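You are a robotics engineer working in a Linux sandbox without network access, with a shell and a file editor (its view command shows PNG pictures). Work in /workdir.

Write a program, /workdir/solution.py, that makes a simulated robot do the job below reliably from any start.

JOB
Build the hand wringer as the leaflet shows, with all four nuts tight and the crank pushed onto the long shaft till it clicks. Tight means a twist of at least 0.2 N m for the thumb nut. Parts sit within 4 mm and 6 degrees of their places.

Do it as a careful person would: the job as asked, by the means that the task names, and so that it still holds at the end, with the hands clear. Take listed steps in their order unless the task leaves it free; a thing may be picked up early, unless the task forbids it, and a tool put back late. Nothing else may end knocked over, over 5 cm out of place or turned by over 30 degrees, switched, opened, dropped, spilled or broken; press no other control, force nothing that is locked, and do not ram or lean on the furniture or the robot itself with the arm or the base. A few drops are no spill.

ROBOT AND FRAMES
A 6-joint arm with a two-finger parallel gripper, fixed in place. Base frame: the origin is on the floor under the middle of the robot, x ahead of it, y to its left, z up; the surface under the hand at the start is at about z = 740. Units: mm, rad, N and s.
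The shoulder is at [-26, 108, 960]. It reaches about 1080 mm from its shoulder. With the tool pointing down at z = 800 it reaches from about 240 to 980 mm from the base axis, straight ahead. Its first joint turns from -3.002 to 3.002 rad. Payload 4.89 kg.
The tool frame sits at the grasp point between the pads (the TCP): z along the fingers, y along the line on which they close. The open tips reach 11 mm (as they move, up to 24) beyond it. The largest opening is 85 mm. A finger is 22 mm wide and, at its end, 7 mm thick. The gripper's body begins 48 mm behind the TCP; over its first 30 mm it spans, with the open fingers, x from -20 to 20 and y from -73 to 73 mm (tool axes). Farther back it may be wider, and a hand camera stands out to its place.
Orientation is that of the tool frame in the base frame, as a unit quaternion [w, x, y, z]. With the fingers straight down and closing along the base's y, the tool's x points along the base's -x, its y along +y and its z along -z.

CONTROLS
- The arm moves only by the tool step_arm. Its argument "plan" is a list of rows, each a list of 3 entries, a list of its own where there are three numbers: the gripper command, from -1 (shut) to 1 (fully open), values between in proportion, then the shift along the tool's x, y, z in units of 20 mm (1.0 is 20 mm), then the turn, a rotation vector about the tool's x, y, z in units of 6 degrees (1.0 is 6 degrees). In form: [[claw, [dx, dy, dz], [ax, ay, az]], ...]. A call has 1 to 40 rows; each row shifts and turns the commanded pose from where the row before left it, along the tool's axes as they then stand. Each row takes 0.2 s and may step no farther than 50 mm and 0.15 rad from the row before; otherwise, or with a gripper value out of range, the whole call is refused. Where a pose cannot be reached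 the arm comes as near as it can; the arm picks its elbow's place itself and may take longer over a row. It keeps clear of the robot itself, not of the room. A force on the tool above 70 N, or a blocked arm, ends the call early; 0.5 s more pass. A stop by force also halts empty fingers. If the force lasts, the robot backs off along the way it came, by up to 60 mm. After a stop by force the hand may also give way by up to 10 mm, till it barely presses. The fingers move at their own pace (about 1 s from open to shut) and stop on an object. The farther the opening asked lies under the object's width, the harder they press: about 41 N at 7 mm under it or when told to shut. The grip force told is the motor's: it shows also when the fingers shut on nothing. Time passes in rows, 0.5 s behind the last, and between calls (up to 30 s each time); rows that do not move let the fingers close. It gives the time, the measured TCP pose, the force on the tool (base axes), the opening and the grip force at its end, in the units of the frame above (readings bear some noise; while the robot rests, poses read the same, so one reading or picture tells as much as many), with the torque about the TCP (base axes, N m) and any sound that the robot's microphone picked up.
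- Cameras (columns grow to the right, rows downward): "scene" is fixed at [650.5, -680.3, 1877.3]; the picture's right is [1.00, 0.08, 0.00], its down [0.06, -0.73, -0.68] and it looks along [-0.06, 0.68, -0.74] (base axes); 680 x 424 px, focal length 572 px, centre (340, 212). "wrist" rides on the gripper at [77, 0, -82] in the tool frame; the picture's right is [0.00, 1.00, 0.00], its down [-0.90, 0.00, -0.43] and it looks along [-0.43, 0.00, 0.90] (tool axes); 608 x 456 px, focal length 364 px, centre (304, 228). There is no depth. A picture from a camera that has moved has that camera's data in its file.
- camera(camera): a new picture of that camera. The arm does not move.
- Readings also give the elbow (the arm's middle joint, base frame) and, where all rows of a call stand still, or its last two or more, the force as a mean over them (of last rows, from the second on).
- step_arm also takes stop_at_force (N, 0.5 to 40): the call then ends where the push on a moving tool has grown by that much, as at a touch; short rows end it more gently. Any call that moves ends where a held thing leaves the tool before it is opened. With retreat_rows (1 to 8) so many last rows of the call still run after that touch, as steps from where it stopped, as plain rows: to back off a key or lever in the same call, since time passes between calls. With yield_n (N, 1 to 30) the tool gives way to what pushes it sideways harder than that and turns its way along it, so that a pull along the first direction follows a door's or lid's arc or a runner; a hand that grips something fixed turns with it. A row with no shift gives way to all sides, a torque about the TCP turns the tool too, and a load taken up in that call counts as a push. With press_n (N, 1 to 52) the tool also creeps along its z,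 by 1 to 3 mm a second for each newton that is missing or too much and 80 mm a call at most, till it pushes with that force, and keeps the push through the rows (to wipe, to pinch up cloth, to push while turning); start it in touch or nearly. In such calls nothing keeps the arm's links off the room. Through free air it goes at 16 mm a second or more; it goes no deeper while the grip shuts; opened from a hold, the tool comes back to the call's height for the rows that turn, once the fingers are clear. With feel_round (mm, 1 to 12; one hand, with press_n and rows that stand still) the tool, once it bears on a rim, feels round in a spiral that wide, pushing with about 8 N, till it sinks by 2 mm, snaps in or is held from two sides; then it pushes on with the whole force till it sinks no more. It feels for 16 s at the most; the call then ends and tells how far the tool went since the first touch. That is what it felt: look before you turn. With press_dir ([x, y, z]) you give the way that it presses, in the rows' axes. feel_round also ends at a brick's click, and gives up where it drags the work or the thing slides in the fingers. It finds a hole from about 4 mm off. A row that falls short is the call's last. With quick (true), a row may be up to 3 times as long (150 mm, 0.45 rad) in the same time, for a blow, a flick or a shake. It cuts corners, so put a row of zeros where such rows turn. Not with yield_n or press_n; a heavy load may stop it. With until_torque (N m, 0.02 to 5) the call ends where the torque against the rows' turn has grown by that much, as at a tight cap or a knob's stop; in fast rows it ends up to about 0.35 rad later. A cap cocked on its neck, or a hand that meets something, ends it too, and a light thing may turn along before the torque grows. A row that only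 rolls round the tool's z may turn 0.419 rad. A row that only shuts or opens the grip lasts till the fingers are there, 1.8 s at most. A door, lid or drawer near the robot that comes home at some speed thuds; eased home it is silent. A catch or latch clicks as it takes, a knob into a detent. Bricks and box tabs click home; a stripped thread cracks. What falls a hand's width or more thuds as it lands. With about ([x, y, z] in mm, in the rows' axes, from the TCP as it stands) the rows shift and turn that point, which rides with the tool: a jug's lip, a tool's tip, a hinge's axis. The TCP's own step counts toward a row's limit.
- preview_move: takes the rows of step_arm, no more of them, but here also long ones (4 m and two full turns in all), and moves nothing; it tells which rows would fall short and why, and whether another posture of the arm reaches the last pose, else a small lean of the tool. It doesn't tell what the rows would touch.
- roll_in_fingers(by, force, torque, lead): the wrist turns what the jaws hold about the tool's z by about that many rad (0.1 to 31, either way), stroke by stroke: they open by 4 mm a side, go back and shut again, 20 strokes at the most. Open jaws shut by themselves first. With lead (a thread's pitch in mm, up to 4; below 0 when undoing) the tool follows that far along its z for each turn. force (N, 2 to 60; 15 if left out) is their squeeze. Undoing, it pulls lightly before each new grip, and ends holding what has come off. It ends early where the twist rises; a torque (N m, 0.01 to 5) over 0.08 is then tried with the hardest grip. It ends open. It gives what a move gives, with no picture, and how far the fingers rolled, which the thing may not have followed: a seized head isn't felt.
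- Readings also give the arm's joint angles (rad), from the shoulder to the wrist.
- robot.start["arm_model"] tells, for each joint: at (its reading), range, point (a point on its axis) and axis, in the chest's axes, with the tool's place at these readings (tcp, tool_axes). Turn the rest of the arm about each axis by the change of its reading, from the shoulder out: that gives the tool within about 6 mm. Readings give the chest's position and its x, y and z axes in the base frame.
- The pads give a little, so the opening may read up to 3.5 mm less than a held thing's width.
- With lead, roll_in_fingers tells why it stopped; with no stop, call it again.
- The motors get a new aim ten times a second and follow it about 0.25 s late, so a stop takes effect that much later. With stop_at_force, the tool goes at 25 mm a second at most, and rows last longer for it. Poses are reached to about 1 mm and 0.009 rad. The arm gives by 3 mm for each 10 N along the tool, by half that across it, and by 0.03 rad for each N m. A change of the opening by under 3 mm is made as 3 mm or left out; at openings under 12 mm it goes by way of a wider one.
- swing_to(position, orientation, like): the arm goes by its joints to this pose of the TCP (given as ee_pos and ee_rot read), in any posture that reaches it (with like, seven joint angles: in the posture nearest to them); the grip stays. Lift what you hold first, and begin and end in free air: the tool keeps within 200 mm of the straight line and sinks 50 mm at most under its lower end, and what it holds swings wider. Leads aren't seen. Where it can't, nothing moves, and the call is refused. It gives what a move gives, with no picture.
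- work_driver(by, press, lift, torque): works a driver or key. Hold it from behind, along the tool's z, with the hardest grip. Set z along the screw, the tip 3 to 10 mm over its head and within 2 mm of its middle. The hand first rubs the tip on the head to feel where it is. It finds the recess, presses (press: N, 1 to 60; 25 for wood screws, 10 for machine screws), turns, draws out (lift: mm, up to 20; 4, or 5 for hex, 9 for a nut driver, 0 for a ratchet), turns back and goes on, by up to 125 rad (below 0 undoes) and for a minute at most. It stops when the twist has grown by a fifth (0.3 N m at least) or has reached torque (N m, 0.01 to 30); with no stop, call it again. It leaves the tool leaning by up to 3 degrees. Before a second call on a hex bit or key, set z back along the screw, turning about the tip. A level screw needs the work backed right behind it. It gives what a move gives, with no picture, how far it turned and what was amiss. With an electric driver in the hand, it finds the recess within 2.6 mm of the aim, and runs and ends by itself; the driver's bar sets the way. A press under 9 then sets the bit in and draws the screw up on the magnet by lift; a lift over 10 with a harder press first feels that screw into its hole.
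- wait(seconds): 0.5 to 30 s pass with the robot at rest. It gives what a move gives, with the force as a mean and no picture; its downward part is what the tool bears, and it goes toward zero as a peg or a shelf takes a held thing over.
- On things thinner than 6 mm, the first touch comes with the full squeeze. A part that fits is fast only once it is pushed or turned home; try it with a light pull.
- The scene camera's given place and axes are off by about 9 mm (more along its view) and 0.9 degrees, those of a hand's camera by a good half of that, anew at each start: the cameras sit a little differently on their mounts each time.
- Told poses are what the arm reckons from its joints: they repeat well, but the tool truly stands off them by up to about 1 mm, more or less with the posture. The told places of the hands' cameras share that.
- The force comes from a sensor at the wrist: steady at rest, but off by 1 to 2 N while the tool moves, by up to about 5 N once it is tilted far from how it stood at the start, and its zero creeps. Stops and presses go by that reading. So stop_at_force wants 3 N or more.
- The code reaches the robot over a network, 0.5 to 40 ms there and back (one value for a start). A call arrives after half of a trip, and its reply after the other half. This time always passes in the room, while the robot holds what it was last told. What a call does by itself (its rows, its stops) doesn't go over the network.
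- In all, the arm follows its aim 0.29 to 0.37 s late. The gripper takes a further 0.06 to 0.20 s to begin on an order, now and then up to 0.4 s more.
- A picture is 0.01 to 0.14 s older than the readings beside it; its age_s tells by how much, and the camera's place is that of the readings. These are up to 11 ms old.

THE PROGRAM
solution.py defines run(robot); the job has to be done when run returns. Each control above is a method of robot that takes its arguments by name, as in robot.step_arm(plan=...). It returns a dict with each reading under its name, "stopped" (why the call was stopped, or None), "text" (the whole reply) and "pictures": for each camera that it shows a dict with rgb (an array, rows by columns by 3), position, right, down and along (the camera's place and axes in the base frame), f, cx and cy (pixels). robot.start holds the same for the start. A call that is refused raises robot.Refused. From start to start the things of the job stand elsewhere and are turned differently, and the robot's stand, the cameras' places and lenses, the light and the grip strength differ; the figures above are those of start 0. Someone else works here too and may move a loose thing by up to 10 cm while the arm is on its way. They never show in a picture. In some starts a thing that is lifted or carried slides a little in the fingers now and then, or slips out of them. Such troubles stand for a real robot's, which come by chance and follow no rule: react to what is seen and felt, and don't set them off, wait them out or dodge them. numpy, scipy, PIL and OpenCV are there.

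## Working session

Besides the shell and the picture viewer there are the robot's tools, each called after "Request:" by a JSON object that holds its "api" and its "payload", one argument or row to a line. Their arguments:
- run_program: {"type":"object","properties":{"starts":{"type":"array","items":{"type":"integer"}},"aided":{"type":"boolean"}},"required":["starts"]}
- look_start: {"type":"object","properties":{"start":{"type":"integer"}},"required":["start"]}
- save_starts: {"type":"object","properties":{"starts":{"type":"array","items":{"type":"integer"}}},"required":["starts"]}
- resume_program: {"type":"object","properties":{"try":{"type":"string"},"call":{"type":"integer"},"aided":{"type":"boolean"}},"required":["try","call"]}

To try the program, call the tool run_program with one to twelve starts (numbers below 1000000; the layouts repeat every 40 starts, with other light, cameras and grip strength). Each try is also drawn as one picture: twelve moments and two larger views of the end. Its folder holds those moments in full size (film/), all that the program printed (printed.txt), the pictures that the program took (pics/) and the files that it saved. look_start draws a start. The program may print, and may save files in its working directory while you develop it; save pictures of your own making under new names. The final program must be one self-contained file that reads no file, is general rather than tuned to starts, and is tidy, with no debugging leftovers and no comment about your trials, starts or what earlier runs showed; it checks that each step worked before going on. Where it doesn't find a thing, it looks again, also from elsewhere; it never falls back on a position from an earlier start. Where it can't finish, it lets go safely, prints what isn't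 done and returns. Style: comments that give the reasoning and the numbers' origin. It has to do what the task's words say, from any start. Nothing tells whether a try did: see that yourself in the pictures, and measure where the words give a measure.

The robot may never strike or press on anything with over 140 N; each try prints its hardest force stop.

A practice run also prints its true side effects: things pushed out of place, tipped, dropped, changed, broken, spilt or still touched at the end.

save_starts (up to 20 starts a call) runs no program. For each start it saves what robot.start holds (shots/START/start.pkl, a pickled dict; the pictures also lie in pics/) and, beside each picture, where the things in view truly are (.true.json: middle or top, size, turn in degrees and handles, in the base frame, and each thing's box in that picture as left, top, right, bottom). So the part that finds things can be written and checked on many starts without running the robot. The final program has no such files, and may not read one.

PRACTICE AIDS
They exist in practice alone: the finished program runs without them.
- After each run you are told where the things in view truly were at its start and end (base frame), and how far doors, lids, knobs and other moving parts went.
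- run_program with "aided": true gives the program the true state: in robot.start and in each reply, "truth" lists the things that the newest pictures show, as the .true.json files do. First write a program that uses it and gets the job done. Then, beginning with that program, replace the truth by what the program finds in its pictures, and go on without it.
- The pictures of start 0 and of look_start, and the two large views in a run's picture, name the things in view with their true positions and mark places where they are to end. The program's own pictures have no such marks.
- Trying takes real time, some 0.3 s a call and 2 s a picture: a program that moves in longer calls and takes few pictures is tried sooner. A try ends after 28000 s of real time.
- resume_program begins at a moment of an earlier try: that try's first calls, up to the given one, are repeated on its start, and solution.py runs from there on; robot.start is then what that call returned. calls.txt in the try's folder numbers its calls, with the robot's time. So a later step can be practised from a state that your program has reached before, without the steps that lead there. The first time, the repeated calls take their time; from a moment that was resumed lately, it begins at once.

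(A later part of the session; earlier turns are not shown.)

```bash
cd /workdir && ls && wc -l src/* dev/*.py && cat build.sh && cat src/00_head* src/10_geometry* src/20_parts*
```

```text
__pycache__
build.sh
dev
pics
runs
shots
solution.py
src
start0
view
    24 src/00_head.py
   190 src/10_geometry.py
   146 src/20_parts.py
   201 src/30_arm.py
   189 src/40_vision.py
   240 src/45_finding.py
   113 src/50_plan.py
   186 src/60_bench.py
   103 src/70_holds.py
   261 src/80_build.py
    45 dev/ba0.py
    69 dev/base.py
     9 dev/exp1.py
    15 dev/exp2.py
    32 dev/exp3.py
    44 dev/exp4.py
    30 dev/exp5.py
    29 dev/exp6.py
    32 dev/holes.py
    72 dev/lib.py
    17 dev/mont.py
    12 dev/montage.py
    64 dev/run_dev.py
     9 dev/stat.py
     9 dev/stat2.py
    35 dev/survey_run.py
    35 dev/t1.py
     6 dev/t10.py
    22 dev/t11.py
    14 dev/t12.py
    14 dev/t13.py
    13 dev/t14.py
     6 dev/t2.py
    23 dev/t3.py
    13 dev/t4.py
    28 dev/t5.py
    16 dev/t6.py
    17 dev/t7.py
    42 dev/t8.py
    67 dev/t9.py
    27 dev/tri.py
  2519 total
#!/bin/bash
cd /workdir; python - "$@" <<'PY'
import glob,sys
parts=[open(f).read().strip('\n') for f in sorted(glob.glob('src/*.py'))+sys.argv[1:]]
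open('solution.py','w').write('\n\n\n'.join(parts)+'\n')
PY
python -m py_compile solution.py && wc -l solution.py
"""Builds the hand wringer in the order of its leaflet.

The hand camera surveys the table and calibrates its own mount on the holes of the parts. Every
part is found by fitting a model of it to the pictures, looked at again just before it is taken,
measured in the fingers, put in its place with guarded moves and checked there. A model of the
arm and of all things on the table keeps every move clear.

Units are mm, rad and N. A pose is a 4 x 4 matrix, in the base frame unless said otherwise.
"""
import copy
import itertools
from functools import cached_property, lru_cache

import cv2
import numpy as np
from scipy.optimize import least_squares
from scipy.spatial import ConvexHull, cKDTree
from scipy.spatial.transform import Rotation

TABLE_Z = 740.0  # as the task gives it; the calibration refines it


class Trouble(Exception):
    """A step did not go as planned. The caller may look again and retry."""
# --------------------------------------------------------------------------------------------
# Geometry
# --------------------------------------------------------------------------------------------

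X, Y, Z = np.eye(3)
rad = np.radians


def unit(v):
    return v / np.maximum(np.linalg.norm(v, axis=-1, keepdims=True), 1e-12)


def pose(rotation, position):
    T = np.eye(4)
    T[:3, :3], T[:3, 3] = rotation, position
    return T


def shift(offset):
    return pose(np.eye(3), offset)


def turn(rotation_vector):
    return pose(cv2.Rodrigues(np.array(rotation_vector, float))[0], (0, 0, 0))


def flat(x, y, z, yaw):
    return shift((x, y, z)) @ turn(Z * yaw)


def inv(T):
    return pose(T[:3, :3].T, -T[:3, :3].T @ T[:3, 3])


def carry(T, points):
    return np.asarray(points, float) @ T[:3, :3].T + T[:3, 3]


def rotvec(T):
    return Rotation.from_matrix(T[:3, :3]).as_rotvec()


def yaw_of(T):
    return np.arctan2(T[1, 0], T[0, 0])


def gap(A, B):
    """Distance and angle between two poses."""
    return np.linalg.norm(A[:3, 3] - B[:3, 3]), np.linalg.norm(rotvec(inv(A) @ B))


def twist(A, B):
    """The shift and the turn from A to B, in base axes."""
    return np.r_[B[:3, 3] - A[:3, 3], rotvec(B @ inv(A))]


def blend(A, B, t):
    rotation = A @ turn(rotvec(inv(A) @ B) * t)
    return pose(rotation[:3, :3], A[:3, 3] + t * (B[:3, 3] - A[:3, 3]))


def grid(*axes):
    """All combinations of the values, one to a row."""
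    return np.stack(np.meshgrid(*axes, indexing="ij"), -1).reshape(-1, len(axes)).astype(float)


def spaced(a, b, spacing):
    """Points from a to b, both included, no farther apart than spacing."""
    a, b = np.asarray(a, float), np.asarray(b, float)
    return np.linspace(a, b, max(2, int(np.ceil(np.linalg.norm(b - a) / spacing)) + 1))


def ring(centre, axis, radius, count=24):
    u = unit(np.cross(axis, X if abs(axis[0]) < 0.9 else Y))
    angles = np.linspace(0, 2 * np.pi, count, endpoint=False)[:, None]
    return np.asarray(centre) + radius * (np.cos(angles) * u + np.sin(angles) * np.cross(axis, u))


class Solid:
    """The convex hull of some points, in one paint."""

    def __init__(self, points, paint):
        self.points, self.paint = np.asarray(points, float), paint
        self.hull = ConvexHull(self.points)
        _, first, self.face_of = np.unique(np.round(self.hull.equations, 4) + 0.0, axis=0,
                                           return_index=True, return_inverse=True)
        self.planes = self.hull.equations[first]
        self.centre = self.points.mean(0)
        self.radius = np.linalg.norm(self.points - self.centre, axis=1).max()

    def edges(self):
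        """Yields both ends of each edge and the normals of the two faces that meet in it."""
        faces = self.face_of.ravel()
        for i, (corners, neighbours) in enumerate(zip(self.hull.simplices, self.hull.neighbors)):
            for k, j in enumerate(neighbours):
                if j > i and faces[i] != faces[j]:
                    a, b = self.points[np.delete(corners, k)]
                    yield a, b, self.planes[faces[i], :3], self.planes[faces[j], :3]

    def skin(self, spacing):
        """Points that cover the surface, with their normals."""
        found = []
        for corners, plane in zip(self.points[self.hull.simplices], self.hull.equations):
            opposite = np.linalg.norm(np.roll(corners, 1, 0) - np.roll(corners, 2, 0), axis=1)
            apex, b, c = np.roll(corners, -opposite.argmin(), 0)
            rows = int(opposite.max() / (0.7 * spacing)) + 2
            for t in np.linspace(0, 1, rows):
                row = spaced(apex + t * (b - apex), apex + t * (c - apex), 0.7 * spacing)
                found.append(np.c_[row, np.tile(plane[:3], (len(row), 1))])
        found = np.vstack(found)
        cells = np.c_[np.floor(found[:, :3] / spacing + 0.37), np.round(found[:, 3:])]
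        found = found[np.unique(cells, axis=0, return_index=True)[1]]
        return found[:, :3], found[:, 3:]

    def depth(self, points):
        """How far inside the points lie (below 0: outside)."""
        return -(points @ self.planes[:, :3].T + self.planes[:, 3]).max(1)

    def hides(self, points, eye):
        """Which of the points the solid hides from the eye. Its own skin (0.3 mm) does not."""
        hidden = np.zeros(len(points), bool)
        sight = eye - points
        aside = np.linalg.norm(np.cross(self.centre - points, unit(sight)), axis=1)
        near = aside < self.radius
        outside = points[near] @ self.planes[:, :3].T + self.planes[:, 3] + 0.3
        rate = sight[near] @ self.planes[:, :3].T + 1e-9
        crossing = -outside / rate
        enter = np.where(rate < 0, crossing, 0).max(1, initial=0)
        hidden[near] = enter < np.where(rate > 0, crossing, 1).min(1, initial=1)
        return hidden


def box(xs, ys, zs, paint):
    return Solid(grid(xs, ys, zs), paint)


def lathe(origin, axis, profile, paint):
    """A turned solid; the profile lists (distance along the axis, radius)."""
    return Solid(np.vstack([ring(np.add(origin, axis * t), axis, r) for t, r in profile]), paint)


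class Model:
    """A thing's shape: convex solids and the mouths of its holes (centre, axis, radius)."""

    def __init__(self, solids, holes=()):
        self.solids = solids
        self.holes = [(np.array(centre, float), axis, radius) for centre, axis, radius in holes]
        self.corners = np.vstack([solid.points for solid in solids])
        self.middle = (self.corners.min(0) + self.corners.max(0)) / 2
        self.size = np.linalg.norm(self.corners - self.middle, axis=1).max()

    def outermost(self, points):
        return ~np.any([solid.depth(points) > 0.2 for solid in self.solids], axis=0)

    @cached_property
    def skin(self):
        """Surface points about 3 mm apart, their normals and their paints."""
        skins = [solid.skin(3.0) for solid in self.solids]
        points, normals = (np.vstack(column) for column in zip(*skins))
        paints = np.concatenate([[s.paint] * len(p) for s, (p, _) in zip(self.solids, skins)])
        keep = self.outermost(points + 0.5 * normals)
        return points[keep], normals[keep], paints[keep]

    @cached_property
    def edges(self):
        """Samples along all edges: place, direction, both face normals, weight, paint."""
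        spacing = np.clip(self.size / 25, 1.5, 4.0)
        rows, paints = [], []

        def add(a, b, first, second, weight, paint):
            length = np.linalg.norm(b - a)
            count = max(1, round(length / spacing))
            for t in (np.arange(count) + 0.5) / count:
                rows.append(np.r_[a + t * (b - a), (b - a) / length, first, second,
                                  weight * length / count / spacing])
                paints.append(paint)

        for solid in self.solids:
            for edge in solid.edges():
                add(*edge, 1.0, solid.paint)
        for centre, axis, radius in self.holes:  # the clearest edges there are, so they count more
            mouth = ring(centre, axis, radius)
            for a, b in zip(mouth, np.roll(mouth, 1, 0)):
                add(a, b, axis, unit(centre - (a + b) / 2), 2.0, "hole")
        rows = np.array(rows)
        keep = self.outermost(rows[:, :3] + 0.4 * unit(rows[:, 6:9] + rows[:, 9:12]))
        return (*np.hsplit(rows[keep, :12], 4), rows[keep, 12], np.array(paints)[keep])

    def hides(self, points, eye):
        return np.any([solid.hides(points, eye) for solid in self.solids], axis=0)
# --------------------------------------------------------------------------------------------
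# The kit. All sizes are measured on the parts, by triangulation with the hand camera.
# The frame's own axes: x along it to the right (the crank's side in the leaflet), y to the back,
# z up from the table. Parts have their origin under their middle; rollers and crank on their axis.
# --------------------------------------------------------------------------------------------

STUD_X, STUD_Y, STUD_TOP = 120.0, 26.0, 208.0
SHOULDER = 187.0  # here the stud's thinner thread ends; a hole that is 0.5 mm off catches on it
PLATE_TOP, PEDESTAL_TOP = 8.0, 75.0
HEIGHT = {"lower block": 18.0, "middle block": 44.0, "upper block": 18.0, "buffer": 20.0,
          "top bar": 12.0, "nut": 16.0, "pan": 26.0}
BLOCKS = ("lower block", "middle block", "upper block")
ROLLERS = ("drive roller", "pressure roller")
PIN_HEIGHT = 11.0  # the upper block's pin, which takes the buffer
SHAFT_END = 162.0  # the long shaft's end, from the middle of the drive roller
CRANK_THROW, HUB_LENGTH, CRANK_PLATE = 66.0, 27.0, 6.5

# The stack on each pedestal. A roller's axis lies in the joint between two blocks.
LEVEL = {"pan": PLATE_TOP, "lower block": PEDESTAL_TOP}
LEVEL["drive roller"] = LEVEL["middle block"] = PEDESTAL_TOP + HEIGHT["lower block"]
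LEVEL["pressure roller"] = LEVEL["upper block"] = LEVEL["middle block"] + HEIGHT["middle block"]
LEVEL["buffer"] = LEVEL["upper block"] + HEIGHT["upper block"]
LEVEL["top bar"] = LEVEL["buffer"] + HEIGHT["buffer"]
LEVEL["nut"] = LEVEL["top bar"] + HEIGHT["top bar"]

# The leaflet is a 420 x 305 mm card that leans back; its 4 x 3 panels are framed in black.
LEAFLET_UP = np.array([0, np.sin(rad(29.5)), np.cos(rad(29.5))])
PANEL_COLUMNS, PANEL_ROWS = np.linspace(-201, 201, 5), np.linspace(8, 272, 4)


def frame_model():
    solids = [box((-148.5, 148.5), (-69, 69), (0, PLATE_TOP), "green")]
    for side in (-1, 1):
        xs = (side * 108.5, side * 131.5)
        solids.append(Solid(np.vstack([grid(xs, (-61.5, 61.5), [PLATE_TOP]),
                                       grid(xs, (-40, 40), [PEDESTAL_TOP])]), "green"))
        solids += [lathe((side * STUD_X, y, 0), Z, [(PEDESTAL_TOP, 4), (STUD_TOP - 1, 4),
                                                    (STUD_TOP, 3)], "steel")
                   for y in (-STUD_Y, STUD_Y)]
        ribs = (PLATE_TOP, PLATE_TOP + 5)  # they fence the pan in
        solids.append(box((side * 83, side * 87), (-25, 25), ribs, "green"))
        solids += [box((side * 34, side * 66), (y - 2, y + 2), ribs, "green") for y in (-54.5, 54.5)]
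    return Model(solids)


def block_model(kind, paint):
    top = HEIGHT[kind]
    solids = [box((-36, 36), (-10, 10), (0, top), paint)]
    if kind == "upper block":
        solids.append(lathe((0, 0, top), Z, [(0, 3.5), (PIN_HEIGHT - 1.5, 3.5), (PIN_HEIGHT, 2.2)],
                            "steel"))
    return Model(solids, [((x, 0, z), axis, 4.5) for x in (-STUD_Y, STUD_Y)
                          for z, axis in ((top, Z), (0, -Z))])


def roller_model(paint, right_end):
    origin = (0, 0, 0)
    return Model([lathe(origin, X, [(-86, 20), (-84, 22), (84, 22), (86, 20)], paint),
                  lathe(origin, X, [(-109, 5.5), (-106, 9), (106, 9), (109, 5.5)], "steel"),
                  lathe(origin, X, [(-135, 4), (-134, 5), (right_end - 1, 5), (right_end, 4)], "steel")])


def bar_model():
    zs = (0, HEIGHT["top bar"])
    return Model([box((-109, 109), (-15.3, 15.3), zs, "green")]
                 + [box((s * 108, s * 132), (-36, 36), zs, "green") for s in (-1, 1)],
                 [((x, y, zs[1]), Z, 4.5) for x in (-STUD_X, STUD_X) for y in (-STUD_Y, STUD_Y)])


def pan_model():
    """160 x 100 mm over a 2.5 mm bead that runs round the rim; the tub counts as filled."""
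    def outline(radius, z):
        return [(x + radius * np.cos(a), y + radius * np.sin(a), z)
                for i, (x, y) in enumerate(((72, 42), (-72, 42), (-72, -42), (72, -42)))
                for a in rad(90 * i + np.array([0, 45, 90]))]

    rim = np.array(outline(6.5, 24.5))
    beads = [Solid(np.vstack([ring(end, unit(b - a), 1.25, 12) for end in (a, b)]), "line")
             for a, b in zip(rim, np.roll(rim, 1, 0))]
    return Model([Solid(outline(5, 0) + outline(6.5, 2) + outline(6.5, 24.5), "steel")] + beads)


def crank_model():
    """As it hangs on the shaft: the bore's mouth at the origin, the hub along x, the arm down."""
    back, handle = HUB_LENGTH, (HUB_LENGTH, 0, -CRANK_THROW)
    return Model([lathe((0, 0, 0), X, [(0, 10.8), (back, 10.8)], "green"),
                  box((back - CRANK_PLATE, back), (-7, 7), (0, -CRANK_THROW - 8.5), "green"),
                  lathe(handle, X, [(0, 7.5), (5, 10.6), (53.5, 10.6), (58.5, 7.5)], "red")],
                 [((0, 0, 0), -X, 5.2)])


def leaflet_model():
    """The card and the fold behind it; the origin is the middle of its lower edge."""
    top = 305 * LEAFLET_UP
    return Model([Solid([(x, y, z) for x in (-210, 210)
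                         for y, z in ((0, 0), (top[1], top[2]), (top[1] + 20, 0))], "card")])


MODELS = {
    "frame": frame_model(),
    "stud tip": Model([lathe((0, 0, 0), Z, [(-30, 4), (-1, 4), (0, 3)], "steel")]),
    "leaflet": leaflet_model(),
    "cradle": Model([box((-57, 57), (-42, 42), (0, 6), "wood")]  # the half under one roller
                    + [box((s * 38, s * 54), (-28, 28), (6, 15), "wood") for s in (-1, 1)]),
    "pan": pan_model(),
    "lower block": block_model("lower block", "tan"),
    "middle block": block_model("middle block", "white"),
    "upper block": block_model("upper block", "brown"),
    "drive roller": roller_model("cream", SHAFT_END),
    "pressure roller": roller_model("grey", 135),
    "buffer": Model([lathe((0, 0, 0), Z, [(0, 11), (20, 11)], "red")],
                    [((0, 0, 20), Z, 4.3), ((0, 0, 0), -Z, 4.3)]),
    "top bar": bar_model(),
    "nut": Model([lathe((0, 0, 0), Z, [(5, 12.7), (16, 12.7)], "brass"),
                  lathe((0, 0, 0), Z, [(0, 8.5), (5, 8.5)], "brass")],
                 [((0, 0, 16), Z, 3.9), ((0, 0, 0), -Z, 3.9)]),
    "crank": crank_model(),
}
KIT = {"pan": 1, "lower block": 2, "drive roller": 1, "middle block": 2, "pressure roller": 1,
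       "upper block": 2, "buffer": 2, "top bar": 1, "nut": 4, "crank": 1}

# How the parts that show no holes lie on the table: the rollers in a cradle, the crank on a side.
RESTS = {"drive roller": [shift(Z * 28)], "pressure roller": [shift(Z * 28)], "pan": [np.eye(4)],
         "crank": [shift(Z * 10.8) @ turn(X * angle) for angle in (np.pi / 2, -np.pi / 2)]}


class Thing:
    """One thing on the table, in the fingers or in the wringer."""

    def __init__(self, kind, T):
        self.kind, self.model, self.T = kind, MODELS[kind], T
        self.loose = kind in KIT

    @property
    def middle(self):
        return carry(self.T, self.model.middle)

    def overlaps(self, other):
        """Whether the two would have to be more than 2 mm inside each other."""
        if np.linalg.norm(self.middle - other.middle) > self.model.size + other.model.size:
            return False
        for a, b in ((self, other), (other, self)):
            points = carry(inv(b.T) @ a.T, np.vstack([a.model.skin[0][::3], a.model.middle]))
            if any(np.any(solid.depth(points) > 2) for solid in b.model.solids):
                return True
        return self.kind == other.kind and np.linalg.norm(self.middle - other.middle) < 15
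```

```bash
cd /workdir && cat src/30_arm*
```

```text
# --------------------------------------------------------------------------------------------
# The arm: kinematics, the shape of the hand, and moves
# --------------------------------------------------------------------------------------------

DOWN = turn(Y * np.pi)  # fingers down, closing along y, the camera on the -x side
FULL_OPENING = 85.0


def tip_reach(opening):
    """How far the finger tips reach beyond the TCP: they swing on 57 mm links (11 to 24 mm)."""
    return np.sqrt(57.15 ** 2 - (opening / 2 - 4.9) ** 2) - 32.6


@lru_cache(maxsize=None)
def hand_spheres(opening):
    """Spheres (x, y, z, radius) in the tool frame that fill the hand, measured in pictures."""
    half, tip = opening / 2, tip_reach(opening)
    elbow = (half + 25.5, tip - 50)  # where the outer link meets the finger
    crank = (61 + 0.04 * opening, -69 - 0.2 * opening)  # its upper end
    rows = []

    def bar(a, b, half_width, radius):
        """A link from a to b (y, z) on either side."""
        across = max(half_width - radius, 0)
        for y, z in spaced(a, b, 1.2 * radius):
            for x in spaced([-across], [across], 1.3 * radius)[:, 0]:
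                rows.extend([(x, y, z, radius), (x, -y, z, radius)])

    bar((half + 3.6, tip - 3.3), (half + 3.6, tip - 35), 11.3, 3.6)  # pad
    bar((half + 7, tip - 10), (half + 7, tip - 40), 8, 4.5)  # its backing
    bar((half + 8, tip - 45), elbow, 15, 7)
    bar(elbow, crank, 14, 7)
    bar((half + 8, tip - 45), (13, -77), 19.5, 7)  # inner link
    bar((6, -58), (55, -80), 15, 10)  # palm
    bar((6, -76), (50, -92), 16, 13)
    rows += [(x, y, -116, 14) for x, y, _ in ring((0, 0, 0), Z, 25, 12)]  # body, 75 mm across
    rows += [(0, 0, z, 41) for z in range(-140, -250, -18)]
    rows += [(*c, 10) for c in grid((-47, -39), (-8, 8), (-93, -104, -115))]  # box opposite camera
    rows += [(*c, 13) for c in grid((76, 87), (-5, 5), (-95, -107))]  # camera housing
    rows += [(x, 0, z, 9) for x, z in spaced((40, -122), (68, -110), 10)]
    return np.array(rows)


def finger_model(opening):
    """What the fingers hide from the hand camera, 1.5 mm oversize, in the tool frame."""
    half, tip = opening / 2, tip_reach(opening)
    solids = []
    for s in (-1, 1):
        solids.append(box((-12.5, 12.5), (s * (half - 0.8), s * (half + 12)),
                          (tip + 1.5, tip - 40), "black"))
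        solids.append(Solid(np.vstack([
            grid((-16, 16), (s * half, s * (half + 33)), (tip - 38, tip - 55)),
            grid((-21, 21), (s * 5, s * 72), [-75])]), "black"))
    return Model(solids)


class Kinematics:
    """Closed-form kinematics, elbow up, with the link lengths that the robot reports."""

    def __init__(self, start):
        model = start["arm_model"]
        points = np.array(model["point"]) + start["chest position"]
        self.base = points[0]
        sideways = np.array(model["axis"][1])
        self.upper = np.linalg.norm(np.cross(points[3] - points[1], sideways))
        self.fore = np.linalg.norm(points[4] - points[3])
        self.side_near = (points[4] - self.base) @ sideways
        self.side = (points[5] - self.base) @ sideways
        wrist_axis, tool_axis = np.array(model["axis"][5]), np.array(model["axis"][6])
        self.wrist = abs((points[6] - points[5]) @ wrist_axis)
        self.tool = (np.add(model["tcp"], start["chest position"]) - points[5]) @ tool_axis
        # Keep off the joint ends, the stretched elbow and the folded wrist.
        self.limits = np.array(model["range"])[[0, 1, 3, 4, 5, 6]] + (0.1, -0.1)
        self.limits[2], self.limits[4] = (0.16, 2.6), (0.4, 2.74)

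    def joints(self, T, slack=0.0):
        """Joint angles for a tool pose, or None where it is out of reach."""
        z = T[:3, 2]
        wrist = T[:3, 3] - self.tool * z - self.base
        distance = np.hypot(wrist[0], wrist[1])
        if distance < 270 - 400 * slack:  # nearer, the hand meets the robot's own stand
            return None
        pan = np.arctan2(wrist[1], wrist[0]) - np.arcsin(self.side / distance)
        out = np.array([np.cos(pan), np.sin(pan), 0])
        # The second wrist joint's axis is square to the tool's and lies in the arm's plane.
        lean = np.arctan2(z @ out, -z[2])
        link = np.cos(lean) * out + np.sin(lean) * Z
        r, h = wrist @ out - self.wrist * np.cos(lean), wrist[2] - self.wrist * np.sin(lean)
        bend = (r * r + h * h - self.upper ** 2 - self.fore ** 2) / (2 * self.upper * self.fore)
        if abs(bend) > 1 + slack:
            return None
        elbow = np.arccos(min(bend, 1))
        lift = np.arctan2(r, h) - np.arctan2(self.fore * np.sin(elbow),
                                             self.upper + self.fore * np.cos(elbow))
        q = np.array([pan, lift, elbow, lift + elbow + lean,
                      np.arccos(np.clip(z[1] * out[0] - z[0] * out[1], -1, 1)),
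                      np.arctan2(-T[:3, 1] @ -link, T[:3, 0] @ -link)])
        inside = np.all(q > self.limits[:, 0] - slack) and np.all(q < self.limits[:, 1] + slack)
        return q if inside else None

    def links(self, q):
        """The elbow, the first wrist joint, and the directions across the arm and along its end."""
        out = np.array([np.cos(q[0]), np.sin(q[0]), 0])
        across = np.array([-out[1], out[0], 0])
        upper, fore, link = (np.sin(a) * out + np.cos(a) * Z
                             for a in (q[1], q[1] + q[2], q[1] + q[2] - q[3] + np.pi / 2))
        elbow = self.base + self.upper * upper + self.side_near * across
        return elbow, elbow + self.fore * fore, across, link

    def tool_pose(self, q):
        _, wrist, across, link = self.links(q)
        z = np.cos(q[4]) * across + np.sin(q[4]) * np.cross(across, link)
        x = np.sin(q[5]) * np.cross(link, z) - np.cos(q[5]) * link
        at = wrist + (self.side - self.side_near) * across + self.wrist * link + self.tool * z
        return pose(np.c_[x, np.cross(z, x), z], at)

    def spheres(self, q):
        """Spheres that fill the forearm and the wrist, whose housings are 80 to 90 mm across."""
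        elbow, wrist, across, link = self.links(q)
        second = wrist + (self.side - self.side_near) * across
        centres = np.vstack([np.linspace(elbow, wrist, 14), np.linspace(wrist - 25 * across, second, 6),
                             np.linspace(second - 15 * link, second + (self.wrist + 12) * link, 5)])
        return np.c_[centres, np.full(len(centres), 47.0)]


class Arm:
    """Moves the tool along given poses and keeps the newest readings."""

    MAX_ROWS = 40
    NOISE = np.repeat([0.5, 0.004], 3)  # how far stiction leaves the tool off the commanded pose

    def __init__(self, robot):
        self.robot = robot
        self.kinematics = Kinematics(robot.start)
        self.read(robot.start)
        self.aim, self.doubt = self.T, np.diag(self.NOISE ** 2)  # the commanded pose, its covariance
        self.opening = self.width  # the opening that is asked for

    def read(self, reply):
        w, x, y, z = reply["ee_rot"]
        self.T = pose(Rotation.from_quat([x, y, z, w]).as_matrix(), reply["ee_pos"])
        self.force = np.array(reply.get("mean force") or reply["contact_force"], float)
        self.torque = np.array(reply["torque"], float)
        self.width, self.stopped, self.text = reply["grip_width"], reply["stopped"], reply["text"]

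    def follow(self, poses, **options):
        """One row to each pose. Returns False if a stop ended the move early."""
        for first in range(0, len(poses), self.MAX_ROWS):
            way = [self.aim] + poses[first:first + self.MAX_ROWS]
            claw = float(np.clip(2 * self.opening / FULL_OPENING - 1, -1, 1))
            steps = [inv(A) @ B for A, B in zip(way, way[1:])]
            plan = [[claw, (step[:3, 3] / 20).tolist(), (rotvec(step) / rad(6)).tolist()]
                    for step in steps]
            self.read(self.robot.step_arm(plan=plan, **options))
            if not self.reckon(way) or self.stopped:
                return False
        return True

    def reckon(self, way):
        """Keeps track of the commanded pose, from which the rows count but which is not told.

        A Kalman filter: since rows go along the tool's axes, a tenth of a degree that is reckoned
        wrongly grows to a millimetre on a long move. Returns whether the tool kept to the way.
        """
        self.aim = way[-1]
        if self.stopped:  # it is left on the line of a row, as far along as the tool got
            passed = [(blend(A, B, t), twist(A, B)) for A, B in zip(way, way[1:])
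                      for t in np.linspace(0, 1, 11) if np.any(A != B)] or [(self.aim, np.zeros(6))]
            self.aim, row = min(passed, key=lambda p: np.linalg.norm(twist(p[0], self.T) / self.NOISE))
            self.doubt = self.doubt + 9 * np.outer(row, row)
        spreading = np.eye(6)
        spreading[:3, 3:] = np.cross(np.eye(3), self.aim[:3, 3] - way[0][:3, 3]).T
        self.doubt = spreading @ self.doubt @ spreading.T + np.diag((self.NOISE / 6) ** 2)
        # The arm gives by 0.3 mm for each N and by 0.03 rad for each N m.
        noise = self.NOISE + np.repeat([0.3 * np.linalg.norm(self.force),
                                        0.03 * np.linalg.norm(self.torque)], 3)
        miss, spread = twist(self.aim, self.T), self.doubt + np.diag(noise ** 2)
        if np.any(abs(miss) > 5 * np.sqrt(np.diag(spread))):
            self.aim, self.doubt = self.T, np.diag((2 * noise) ** 2)
            return False
        gain = self.doubt @ np.linalg.inv(spread)
        step, self.doubt = gain @ miss, self.doubt - gain @ self.doubt
        self.aim = pose((turn(step[3:]) @ self.aim)[:3, :3], self.aim[:3, 3] + step[:3])
        return True

    def towards(self, T, step):
        """Poses on the straight way to T, at most step apart."""
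        distance, angle = gap(self.aim, T)
        count = max(1, int(np.ceil(max(distance / step, angle / 0.1))))
        return [blend(self.aim, T, (i + 1) / count) for i in range(count)]

    def line(self, T, step=15.0, **options):
        return self.follow(self.towards(T, step) + [T, T], **options)

    def set_opening(self, opening):
        self.opening = opening
        self.follow([self.aim])

    def rest(self, rows=3):
        """Stands still, which gives the force as a mean."""
        self.follow([self.aim] * rows)
```

```bash
cd /workdir && cat src/40_vision* src/45_finding*
```

```text
# --------------------------------------------------------------------------------------------
# Pictures
# --------------------------------------------------------------------------------------------

def sample(image, pixels, outside=0.0):
    """Bilinear values of an image at pixels given as (..., column and row)."""
    pixels = np.asarray(pixels, np.float32)
    count = pixels[..., 0].size
    width = 1024  # cv2.remap wants a map of moderate sides
    padded = np.zeros(((count // width + 1) * width, 2), np.float32)
    padded[:count] = pixels.reshape(-1, 2)
    values = cv2.remap(image, padded.reshape(-1, width, 2), None, cv2.INTER_LINEAR,
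                       borderValue=(outside,) * 3)
    return values.reshape(-1, *image.shape[2:])[:count].reshape(pixels.shape[:-1] + image.shape[2:])


def blur(image, sigma):
    return cv2.GaussianBlur(np.asarray(image, np.float32), (0, 0), sigma)


# Each paint's range of redness, yellowness and lightness (see View.colours). The limits lie midway
# between the clusters that the parts form in pictures, in light and in shade.
PAINTS = {
    "green": lambda red, yellow, light: (red < -0.15) & (yellow > -0.08),
    "red": lambda red, yellow, light: red > 0.68,
    "brass": lambda red, yellow, light: (red < 0.68) & (yellow > 0.45 + 0.6 * red),
    "tan": lambda red, yellow, light: ((red > -0.06) & (yellow > 0.13) & (yellow < 0.45 + 0.6 * red)
                                       & (red < 0.5 * yellow + 0.03) & (light > -0.7)),
    "brown": lambda red, yellow, light: ((red > 0.13) & (red < 0.68) & (red > 0.5 * yellow + 0.03)
                                         & (light < 0)),
    "white": lambda red, yellow, light: (abs(red) < 0.15) & (yellow < 0.13) & (light > 0.1),
    "cream": lambda red, yellow, light: ((abs(red - 0.03) < 0.08) & (abs(yellow - 0.19) < 0.16)
                                         & (light > 0.17 - 1.5 * yellow)),
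    "grey": lambda red, yellow, light: (red > -0.15) & (yellow < -0.045 - 0.15 * light) & (light < -0.2),
}
HOLED = {"tan": "lower block", "white": "middle block", "brown": "upper block", "red": "buffer",
         "green": "top bar", "brass": "nut"}


class Mount:
    """How the hand camera truly sits, relative to its told pose."""

    def __init__(self):
        self.error = np.eye(4)


class View:
    """A picture with its camera; for the hand camera also the tool's pose and opening."""

    def __init__(self, picture, mount=None, tool=None, opening=None):
        self.rgb = np.asarray(picture["rgb"], np.uint8)
        self.size = self.rgb.shape[1::-1]
        self.focal = picture["f"]
        self.centre = np.array([picture["cx"], picture["cy"]]) - 0.5  # counted in pixel centres
        u, _, vt = np.linalg.svd(np.c_[picture["right"], picture["down"], picture["along"]])
        self.told = pose(u @ vt, picture["position"])
        self.mount, self.tool, self.opening = mount or Mount(), tool, opening
        self.masks = {}

    @property
    def camera(self):
        return self.told @ self.mount.error

    @property
    def eye(self):
        return self.camera[:3, 3]

    def project(self, points):
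        """Pixels and depths of points."""
        local = carry(inv(self.camera), points)
        depth = np.maximum(local[..., 2], 1.0)
        return local[..., :2] / depth[..., None] * self.focal + self.centre, depth

    def on_level(self, pixels, z):
        """Where the rays through these pixels meet the height z."""
        offsets = (np.asarray(pixels, float) - self.centre) / self.focal
        rays = np.concatenate([offsets, np.ones_like(offsets[..., :1])], -1) @ self.camera[:3, :3].T
        return self.eye + rays * ((z - self.eye[2]) / np.minimum(rays[..., 2], -1e-3))[..., None]

    def outline(self, model, T):
        """The pixels that a model at T covers."""
        covered = np.zeros(self.size[::-1], np.uint8)
        for solid in model.solids:
            pixels, depth = self.project(carry(T, solid.points))
            if np.sum(depth > 8) >= 3:
                corners = np.clip(pixels[depth > 8], -2e4, 2e4) * 16
                cv2.fillConvexPoly(covered, cv2.convexHull(corners.astype(np.int32)), 1, shift=4)
        return covered > 0

    @cached_property
    def free(self):
        """1 where the picture shows something other than the fingers."""
        free = np.ones(self.size[::-1], np.float32)
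        if self.tool is not None:
            free[self.outline(finger_model(self.opening), self.tool)] = 0
        free[:2], free[-2:], free[:, :2], free[:, -2:] = 0, 0, 0, 0
        return free

    def sees(self, points, others=()):
        """Which points are in the picture and not behind the fingers or one of the other things."""
        pixels, depth = self.project(points)
        seen = (sample(self.free, pixels) > 0.99) & (depth > 20)
        for thing in others:
            back = inv(thing.T)
            seen[seen] = ~thing.model.hides(carry(back, points[seen]), carry(back, self.eye))
        return seen

    @cached_property
    def tones(self):
        """The picture on a scale where edges in dark and in bright parts count about alike."""
        return np.log(blur(self.rgb, 0.7) + 40)

    @cached_property
    def colours(self):
        """Redness, yellowness and lightness as log ratios, each counted from the grey table's."""
        r, g, b = np.moveaxis(np.log(blur(self.rgb, 0.8) + 8), -1, 0)
        colours = np.dstack([r - g, g - b, np.maximum(r, g)])
        some = colours[::4, ::4].reshape(-1, 3)
        pale = some[(abs(some[:, 0] - 0.04) < 0.13) & (abs(some[:, 1] - 0.07) < 0.2)]
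        if len(pale) < 200:
            pale = some
        return colours - np.median(pale[pale[:, 2] >= np.percentile(pale[:, 2], 50)], axis=0)

    def mask(self, paint):
        """1 where the picture has this paint's colour. "line" stands for any fine, sharp detail."""
        if paint not in self.masks:
            if paint == "line":
                shade = self.tones.mean(2)
                detail = blur(abs(shade - blur(shade, 1.5)), 1.2)
                self.masks[paint] = np.clip((detail - 1.5 * np.median(detail)) / 0.015, 0, 1)
            else:
                self.masks[paint] = np.float32(PAINTS[paint](*np.moveaxis(self.colours, -1, 0)))
        return self.masks[paint]

    @cached_property
    def holes(self):
        """Dark ellipses: rows of column, row, long radius and short radius."""
        value = blur(self.rgb.max(2), 0.7)
        found = []
        for level in (16, 22, 30, 40, 55, 75, 100, 130):
            count, labels, stats, centres = cv2.connectedComponentsWithStats(np.uint8(value < level))
            for i in range(1, count):
                x, y, w, h, area = stats[i]
                if not 10 <= area <= 2000 or min(x, y, self.size[0] - x - w, self.size[1] - y - h) < 3:
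                    continue
                if any(np.hypot(*(centres[i] - hole[:2])) < hole[2] for hole in found):
                    continue
                spread = np.cov(np.nonzero(labels[y:y + h, x:x + w] == i)[::-1]) + np.eye(2) / 12
                squares, axes = np.linalg.eigh(spread)
                filled = area / (4 * np.pi * np.sqrt(squares.prod()))
                if squares[0] > 0.2 * squares[1] and filled > 0.93:
                    hole = trace_ellipse(value, centres[i], 2 * axes * np.sqrt(squares))
                    found += [] if hole is None else [hole]
        return np.array(found).reshape(-1, 4)

    @cached_property
    def marks(self):
        """(kind, pixel) of each hole, named after the paint around it."""
        found = []
        for column, row, long, short in self.holes:
            around = ring((column, row, 0), Z, 0.8 * (long + short), 16)[:, :2]
            shares = {kind: sample(self.mask(paint) * self.free, around).mean()
                      for paint, kind in HOLED.items()}
            kind = max(shares, key=shares.get)
            if shares[kind] > 0.45:
                found.append((kind, np.array([column, row])))
        return found


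def trace_ellipse(value, centre, axes):
    """Follows the rim of a dark spot to a fraction of a pixel; None if it is no clean ellipse."""
    spokes = ring((0, 0, 0), Z, 1, 32)[:, :2] @ axes.T
    radii = np.linalg.norm(spokes, axis=1)[:, None]
    steps = np.arange(-2, 0.8 * radii.max() + 3, 0.25)
    profiles = sample(value, centre + unit(spokes)[:, None] * (radii + steps)[..., None])
    steps = steps[2:-2]
    rise = (profiles[:, 4:] - profiles[:, :-4]) * (steps < 0.6 * radii + 2)
    if np.percentile(rise.max(1), 15) < 4:
        return None
    near_peak = abs(steps - steps[rise.argmax(1)][:, None]) <= 1.5
    weights = np.clip(rise - 0.6 * rise.max(1, keepdims=True), 0, None) * near_peak + 1e-9
    rim = centre + unit(spokes) * (radii + (weights @ steps / weights.sum(1))[:, None])
    middle, sides, angle = cv2.fitEllipse(rim.astype(np.float32))
    radii = np.maximum(np.array(sides) / 2, 0.1)
    local = (rim - middle) @ turn(Z * rad(angle))[:2, :2]
    misfit = (np.linalg.norm(local / radii, axis=1) - 1) * np.sqrt(radii.prod())
    if not np.sqrt(np.mean(misfit ** 2)) < 0.25 + 0.02 * radii.max():
        return None
    return np.r_[middle, radii.max(), radii.min()]
# --------------------------------------------------------------------------------------------
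# Finding things
# --------------------------------------------------------------------------------------------

def calibrate(views, mount):
    """Sets the camera's mount so that all views see each hole in one place.

    Returns the table's height and the misfit that is left, which is infinite if too few holes
    were seen twice. The priors are the task's figures: some 6 mm and 0.6 degrees.
    """
    marks = [(n, kind, pixel) for n, view in enumerate(views) for kind, pixel in view.marks]
    if len(marks) < 20:
        return TABLE_Z, np.inf
    number, kinds = np.array([m[0] for m in marks]), np.array([m[1] for m in marks])
    rays = np.array([np.r_[(pixel - views[n].centre) / views[n].focal, 1] for n, _, pixel in marks])
    told = np.array([view.told for view in views])[number]
    heights = np.array([HEIGHT[kind] for kind in kinds])
    spread = np.array([6, 6, 6, 0.012, 0.012, 0.012, 1.0])

    def places(p):
        cameras = told @ shift(p[:3]) @ turn(p[3:6])
        sights = np.einsum("nij,nj->ni", cameras[:, :3, :3], rays)
        ranges = (TABLE_Z + p[6] + heights - cameras[:, 2, 3]) / np.minimum(sights[:, 2], -0.1)
        return cameras[:, :2, 3] + sights[:, :2] * ranges[:, None], ranges

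    p = np.zeros(7)
    for gate in (35.0, 15.0, 6.0, 3.0):
        points, ranges = places(p)
        apart = np.linalg.norm(points[:, None] - points, axis=2)
        apart[(kinds[:, None] != kinds) | (number[:, None] == number)] = np.inf
        pairs = np.array([(i, j) for i, j in zip(*np.nonzero(np.triu(apart < gate)))
                          if apart[i, j] == apart[i, number == number[j]].min()
                          == apart[j, number == number[i]].min()])
        if len(pairs) < 25:
            return TABLE_Z, np.inf
        # Half a pixel in each view, and the arm's own error, which differs with the posture.
        noise = np.hypot(np.hypot(*ranges[pairs].T) / 700, 0.4)[:, None]

        def misfit(scaled):
            points = places(scaled * spread)[0]
            return np.r_[((points[pairs[:, 0]] - points[pairs[:, 1]]) / noise).ravel(), scaled]

        result = least_squares(misfit, p / spread, loss="soft_l1", f_scale=1.0)
        p = result.x * spread
    mount.error = shift(p[:3]) @ turn(p[3:6])
    return TABLE_Z + p[6], np.sqrt(np.mean(result.fun ** 2))


class Contour:
    """The edges of a model that one view should show, and the edges that it does show near them."""

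    def __init__(self, model, T, view, others, reach):
        place, direction, first, second, weight, paint = model.edges
        eye = carry(inv(T), view.eye)
        sight = unit(eye - place)
        a, b = (first * sight).sum(1), (second * sight).sum(1)
        crease = (a > 0.1) & (b > 0.1) & ((first * second).sum(1) < 0.85)
        keep = np.where(paint == "hole", a > 0.25, (a * b < 0) | crease)
        keep &= abs((direction * sight).sum(1)) < 0.95
        keep[keep] = view.sees(carry(T, place[keep]), others)
        keep[keep] = ~model.hides(place[keep], eye)
        self.view, self.place = view, place[keep]
        self.weight = (weight * np.where(crease & (paint != "hole"), 0.5, 1.0))[keep]
        if not keep.any():
            return
        self.pixels, depth = view.project(carry(T, self.place))
        along = unit(view.project(carry(T, self.place + 0.1 * direction[keep]))[0] - self.pixels)
        self.normal = along[:, ::-1] * (1, -1)
        self.scale = view.focal / depth  # pixels for a millimetre
        span = min(2.2 * reach * self.scale.max() + 4, 70)
        steps = np.arange(-span, span, 0.5)
        across = self.pixels[:, None] + self.normal[:, None] * steps[:, None]
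        profile = sum(sample(view.tones, across + side * along[:, None]) for side in (-1, 0, 1)) / 3
        rise = np.linalg.norm(profile[:, 2:] - profile[:, :-2], axis=2)
        free = sample(view.free, across) > 0.99
        before, at, after = rise[:, :-2], rise[:, 1:-1], rise[:, 2:]
        peak = (at >= before) & (at > after) & free[:, 4:] & free[:, :-4]
        # Grain gives steps of up to 0.02; from 0.15 on, an edge is beyond doubt.
        self.strength = np.clip((at - 0.02) / 0.13, 0, 1) * peak
        self.offset = steps[2:-2] + 0.25 * (before - after) / np.minimum(before - 2 * at + after, -1e-6)
        best = np.argsort(-self.strength / (1 + abs(steps[2:-2]) / span), axis=1)[:, :6]
        self.strength, self.offset = (np.take_along_axis(values, best, 1)
                                      for values in (self.strength, self.offset))

    def moved(self, T):
        """How far each sample has gone along its normal, in pixels, with the model at T."""
        return ((self.view.project(carry(T, self.place))[0] - self.pixels) * self.normal).sum(1)

    def pull(self, T, reach):
        """Each sample's way to the edges within about reach (mm), and how sure that is."""
        way = self.offset - self.moved(T)[:, None]
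        width = np.hypot(reach * self.scale, 0.8)[:, None]
        weights = self.strength * np.exp(-0.5 * (way / width) ** 2)
        total = weights.sum(1) + 1e-9
        return (weights * way).sum(1) / total, total / (total + 0.15)

    def slopes(self, T):
        """Pixels along the normals for a small shift and turn of the model in its own axes."""
        back = inv(self.view.camera) @ T
        local = carry(back, self.place)
        gradient = np.c_[self.normal, -(self.normal * local[:, :2]).sum(1) / local[:, 2]]
        gradient = (gradient * self.view.focal / local[:, 2:]) @ back[:3, :3]
        return np.c_[gradient, np.cross(self.place, gradient)]


ON_TABLE = (10, 10, 0, 0, 0, 0.2)  # how freely a fit may shift and turn a thing, in its own axes


def fit(model, T, views, others=(), reach=3.0, freedom=ON_TABLE, axes=np.eye(4)):
    """Pulls a model onto the edges in the views. Returns its pose and the share of edges found.

    freedom holds the spread to expect along and about the axes (a pose in the model's frame).
    """
    R, origin = axes[:3, :3], axes[:3, 3]
    basis = np.block([[R, np.cross(origin, R.T).T], [np.zeros((3, 3)), R]]) * np.array(freedom)
    state = np.zeros(6)
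    for stage in (reach, reach / 3, 0.25):
        contours = [Contour(model, T, view, others, stage) for view in views]
        contours = [contour for contour in contours if len(contour.place)]
        if not contours:
            return T, 0.0
        for width in stage * np.array([1, 1, 0.8, 0.6, 0.45, 0.35]):
            matrix, vector = np.eye(6), -state
            for contour in contours:
                way, sure = contour.pull(T, width)
                slopes = contour.slopes(T) @ basis
                # Neighbouring samples err alike, so each counts as if it were 2 pixels off.
                weighted = slopes.T * sure * contour.weight / 4
                matrix, vector = matrix + weighted @ slopes, vector + weighted @ way
            step = np.linalg.solve(matrix, vector)
            state, move = state + step, basis @ step
            T = T @ shift(move[:3]) @ turn(move[3:])
    found = sum(contour.pull(T, 0.25)[1] @ contour.weight for contour in contours)
    return T, found / (sum(contour.weight.sum() for contour in contours) + 3)


def painted(model, T, views, others=()):
    """The share of a model's visible skin that has its paint; None if hardly any of it is seen."""
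    points, normals, paints = (values[::1 + len(model.skin[0]) // 1200] for values in model.skin)
    right = seen = 0
    for view in views:
        eye = carry(inv(T), view.eye)
        # The white sides turn as grey as the table, so only faces that look up count.
        keep = ((normals * unit(eye - points)).sum(1) > 0.25) & (normals @ T[2, :3] > 0.3)
        keep &= np.isin(paints, list(PAINTS))
        keep[keep] = view.sees(carry(T, points[keep]), others)
        keep[keep] = ~model.hides(points[keep], eye)
        for paint in set(paints[keep]):
            pixels = view.project(carry(T, points[keep & (paints == paint)]))[0]
            right, seen = right + sample(view.mask(paint), pixels).sum(), seen + len(pixels)
    return right / seen if seen >= 8 else None


def probes_of(model, rest):
    """Spots (point, paint, weight) where a model in this resting pose has its paints, and spots
    9 mm around it where it has not."""
    points, normals, paints = model.skin
    points = carry(rest, points)
    up = (normals @ rest[2, :3] > 0.5) & np.isin(paints, list(PAINTS) + ["line"])
    lo, hi = points.min(0) - 12, points.max(0) + 12
    around = grid(np.arange(lo[0], hi[0], 3), np.arange(lo[1], hi[1], 3))
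    around = around[abs(cKDTree(points[:, :2]).query(around)[0] - 9) < 1.5]
    distance, nearest = cKDTree(points[up, :2]).query(around)
    around, nearest = around[distance < 16], nearest[distance < 16]
    generator, probes = np.random.default_rng(0), []
    for spots, names, sign in ((points[up], paints[up], 1),
                               (np.c_[around, points[up][nearest, 2]], paints[up][nearest], -0.7)):
        chosen = generator.permutation(len(spots))[:90]
        probes += [(spots[i], names[i], sign / len(chosen)) for i in chosen]
    return probes


def leaflet_probes():
    """The frames of the leaflet's panels, and the calm just outside the card."""
    along, up = np.arange(-195, 196, 15), np.arange(19, 272, 22)
    lines = np.vstack([grid(along, PANEL_ROWS), grid(PANEL_COLUMNS, up)])
    calm = np.vstack([grid(along, [-16]), grid((-230, 230), up)])
    return [(X * x + LEAFLET_UP * slant, "line", weight / len(spots))
            for spots, weight in ((lines, 1), (calm, -0.5)) for x, slant in spots]


def sweep(probes, views, known, area, yaws, count, cell=5.0):
    """Tries the probes at each place and yaw in an area; returns the best poses with their scores.

    The area is a pose on the table with half the length and half the width of a rectangle.
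    """
    origin, spans = area[0], (np.array(area[1:]) / cell).astype(int)
    margin = int(max(np.hypot(*point[:2]) for point, _, _ in probes) / cell) + 2
    xs, ys = (np.arange(-span - margin, span + margin + 1) * cell for span in spans)
    floor = carry(origin, grid(xs, ys, [0]))
    layers, frees = {}, [view.free.copy() for view in views]
    for view, free in zip(views, frees):  # what is already explained does not count
        for thing in known:
            free[cv2.dilate(np.uint8(view.outline(thing.model, thing.T)), np.ones((5, 5))) > 0] = 0

    def layer(paint, height):
        """How much of the paint the views show at this height, as a map."""
        key = paint, round(height / 6) * 6
        if key not in layers:
            total, seen = 0, 0.3
            for view, free in zip(views, frees):
                pixels = view.project(floor + Z * key[1])[0]
                counts = sample(free, pixels)
                total, seen = total + counts * sample(view.mask(paint), pixels), seen + counts
            layers[key] = (total / seen).reshape(len(xs), len(ys))
        return layers[key]

    length, width = 2 * spans + 1
    scores = np.zeros((len(yaws), length, width), np.float32)
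    for score, yaw in zip(scores, yaws):
        rotation = turn(Z * yaw)[:2, :2]
        for point, paint, weight in probes:
            i, j = np.round(rotation @ point[:2] / cell).astype(int) + margin
            score += np.float32(weight) * layer(paint, point[2])[i:i + length, j:j + width]
    best = []
    for _ in range(count):
        k, i, j = np.unravel_index(scores.argmax(), scores.shape)
        best.append((origin @ flat(xs[i + margin], ys[j + margin], 0, yaws[k]), scores[k, i, j]))
        near, alike = int(30 / cell), np.cos(yaws - yaws[k]) > np.cos(rad(25))
        scores[alike, max(i - near, 0):i + near + 1, max(j - near, 0):j + near + 1] = -1
    return best


def from_holes(kind, views, table):
    """Poses that would explain the holes that the views show in parts of this kind."""
    spots = []
    for view in views:
        for pixel in [pixel for name, pixel in view.marks if name == kind]:
            spot = view.on_level(pixel, table + HEIGHT[kind])
            if all(np.linalg.norm(spot - other) > 3 for other in spots):
                spots.append(spot)
    if kind in ("nut", "buffer"):
        return [flat(x, y, table, 0) for x, y, _ in spots]
    poses = []
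    for a, b in itertools.combinations(spots, 2):
        if abs(np.linalg.norm(b - a) - 2 * STUD_Y) < 3:
            pair = flat(*(a + b)[:2] / 2, table, np.arctan2(*(b - a)[1::-1]))
            poses += [pair] if kind in BLOCKS else [pair @ flat(0, s * STUD_X, 0, np.pi / 2)
                                                    for s in (-1, 1)]
    return poses
```

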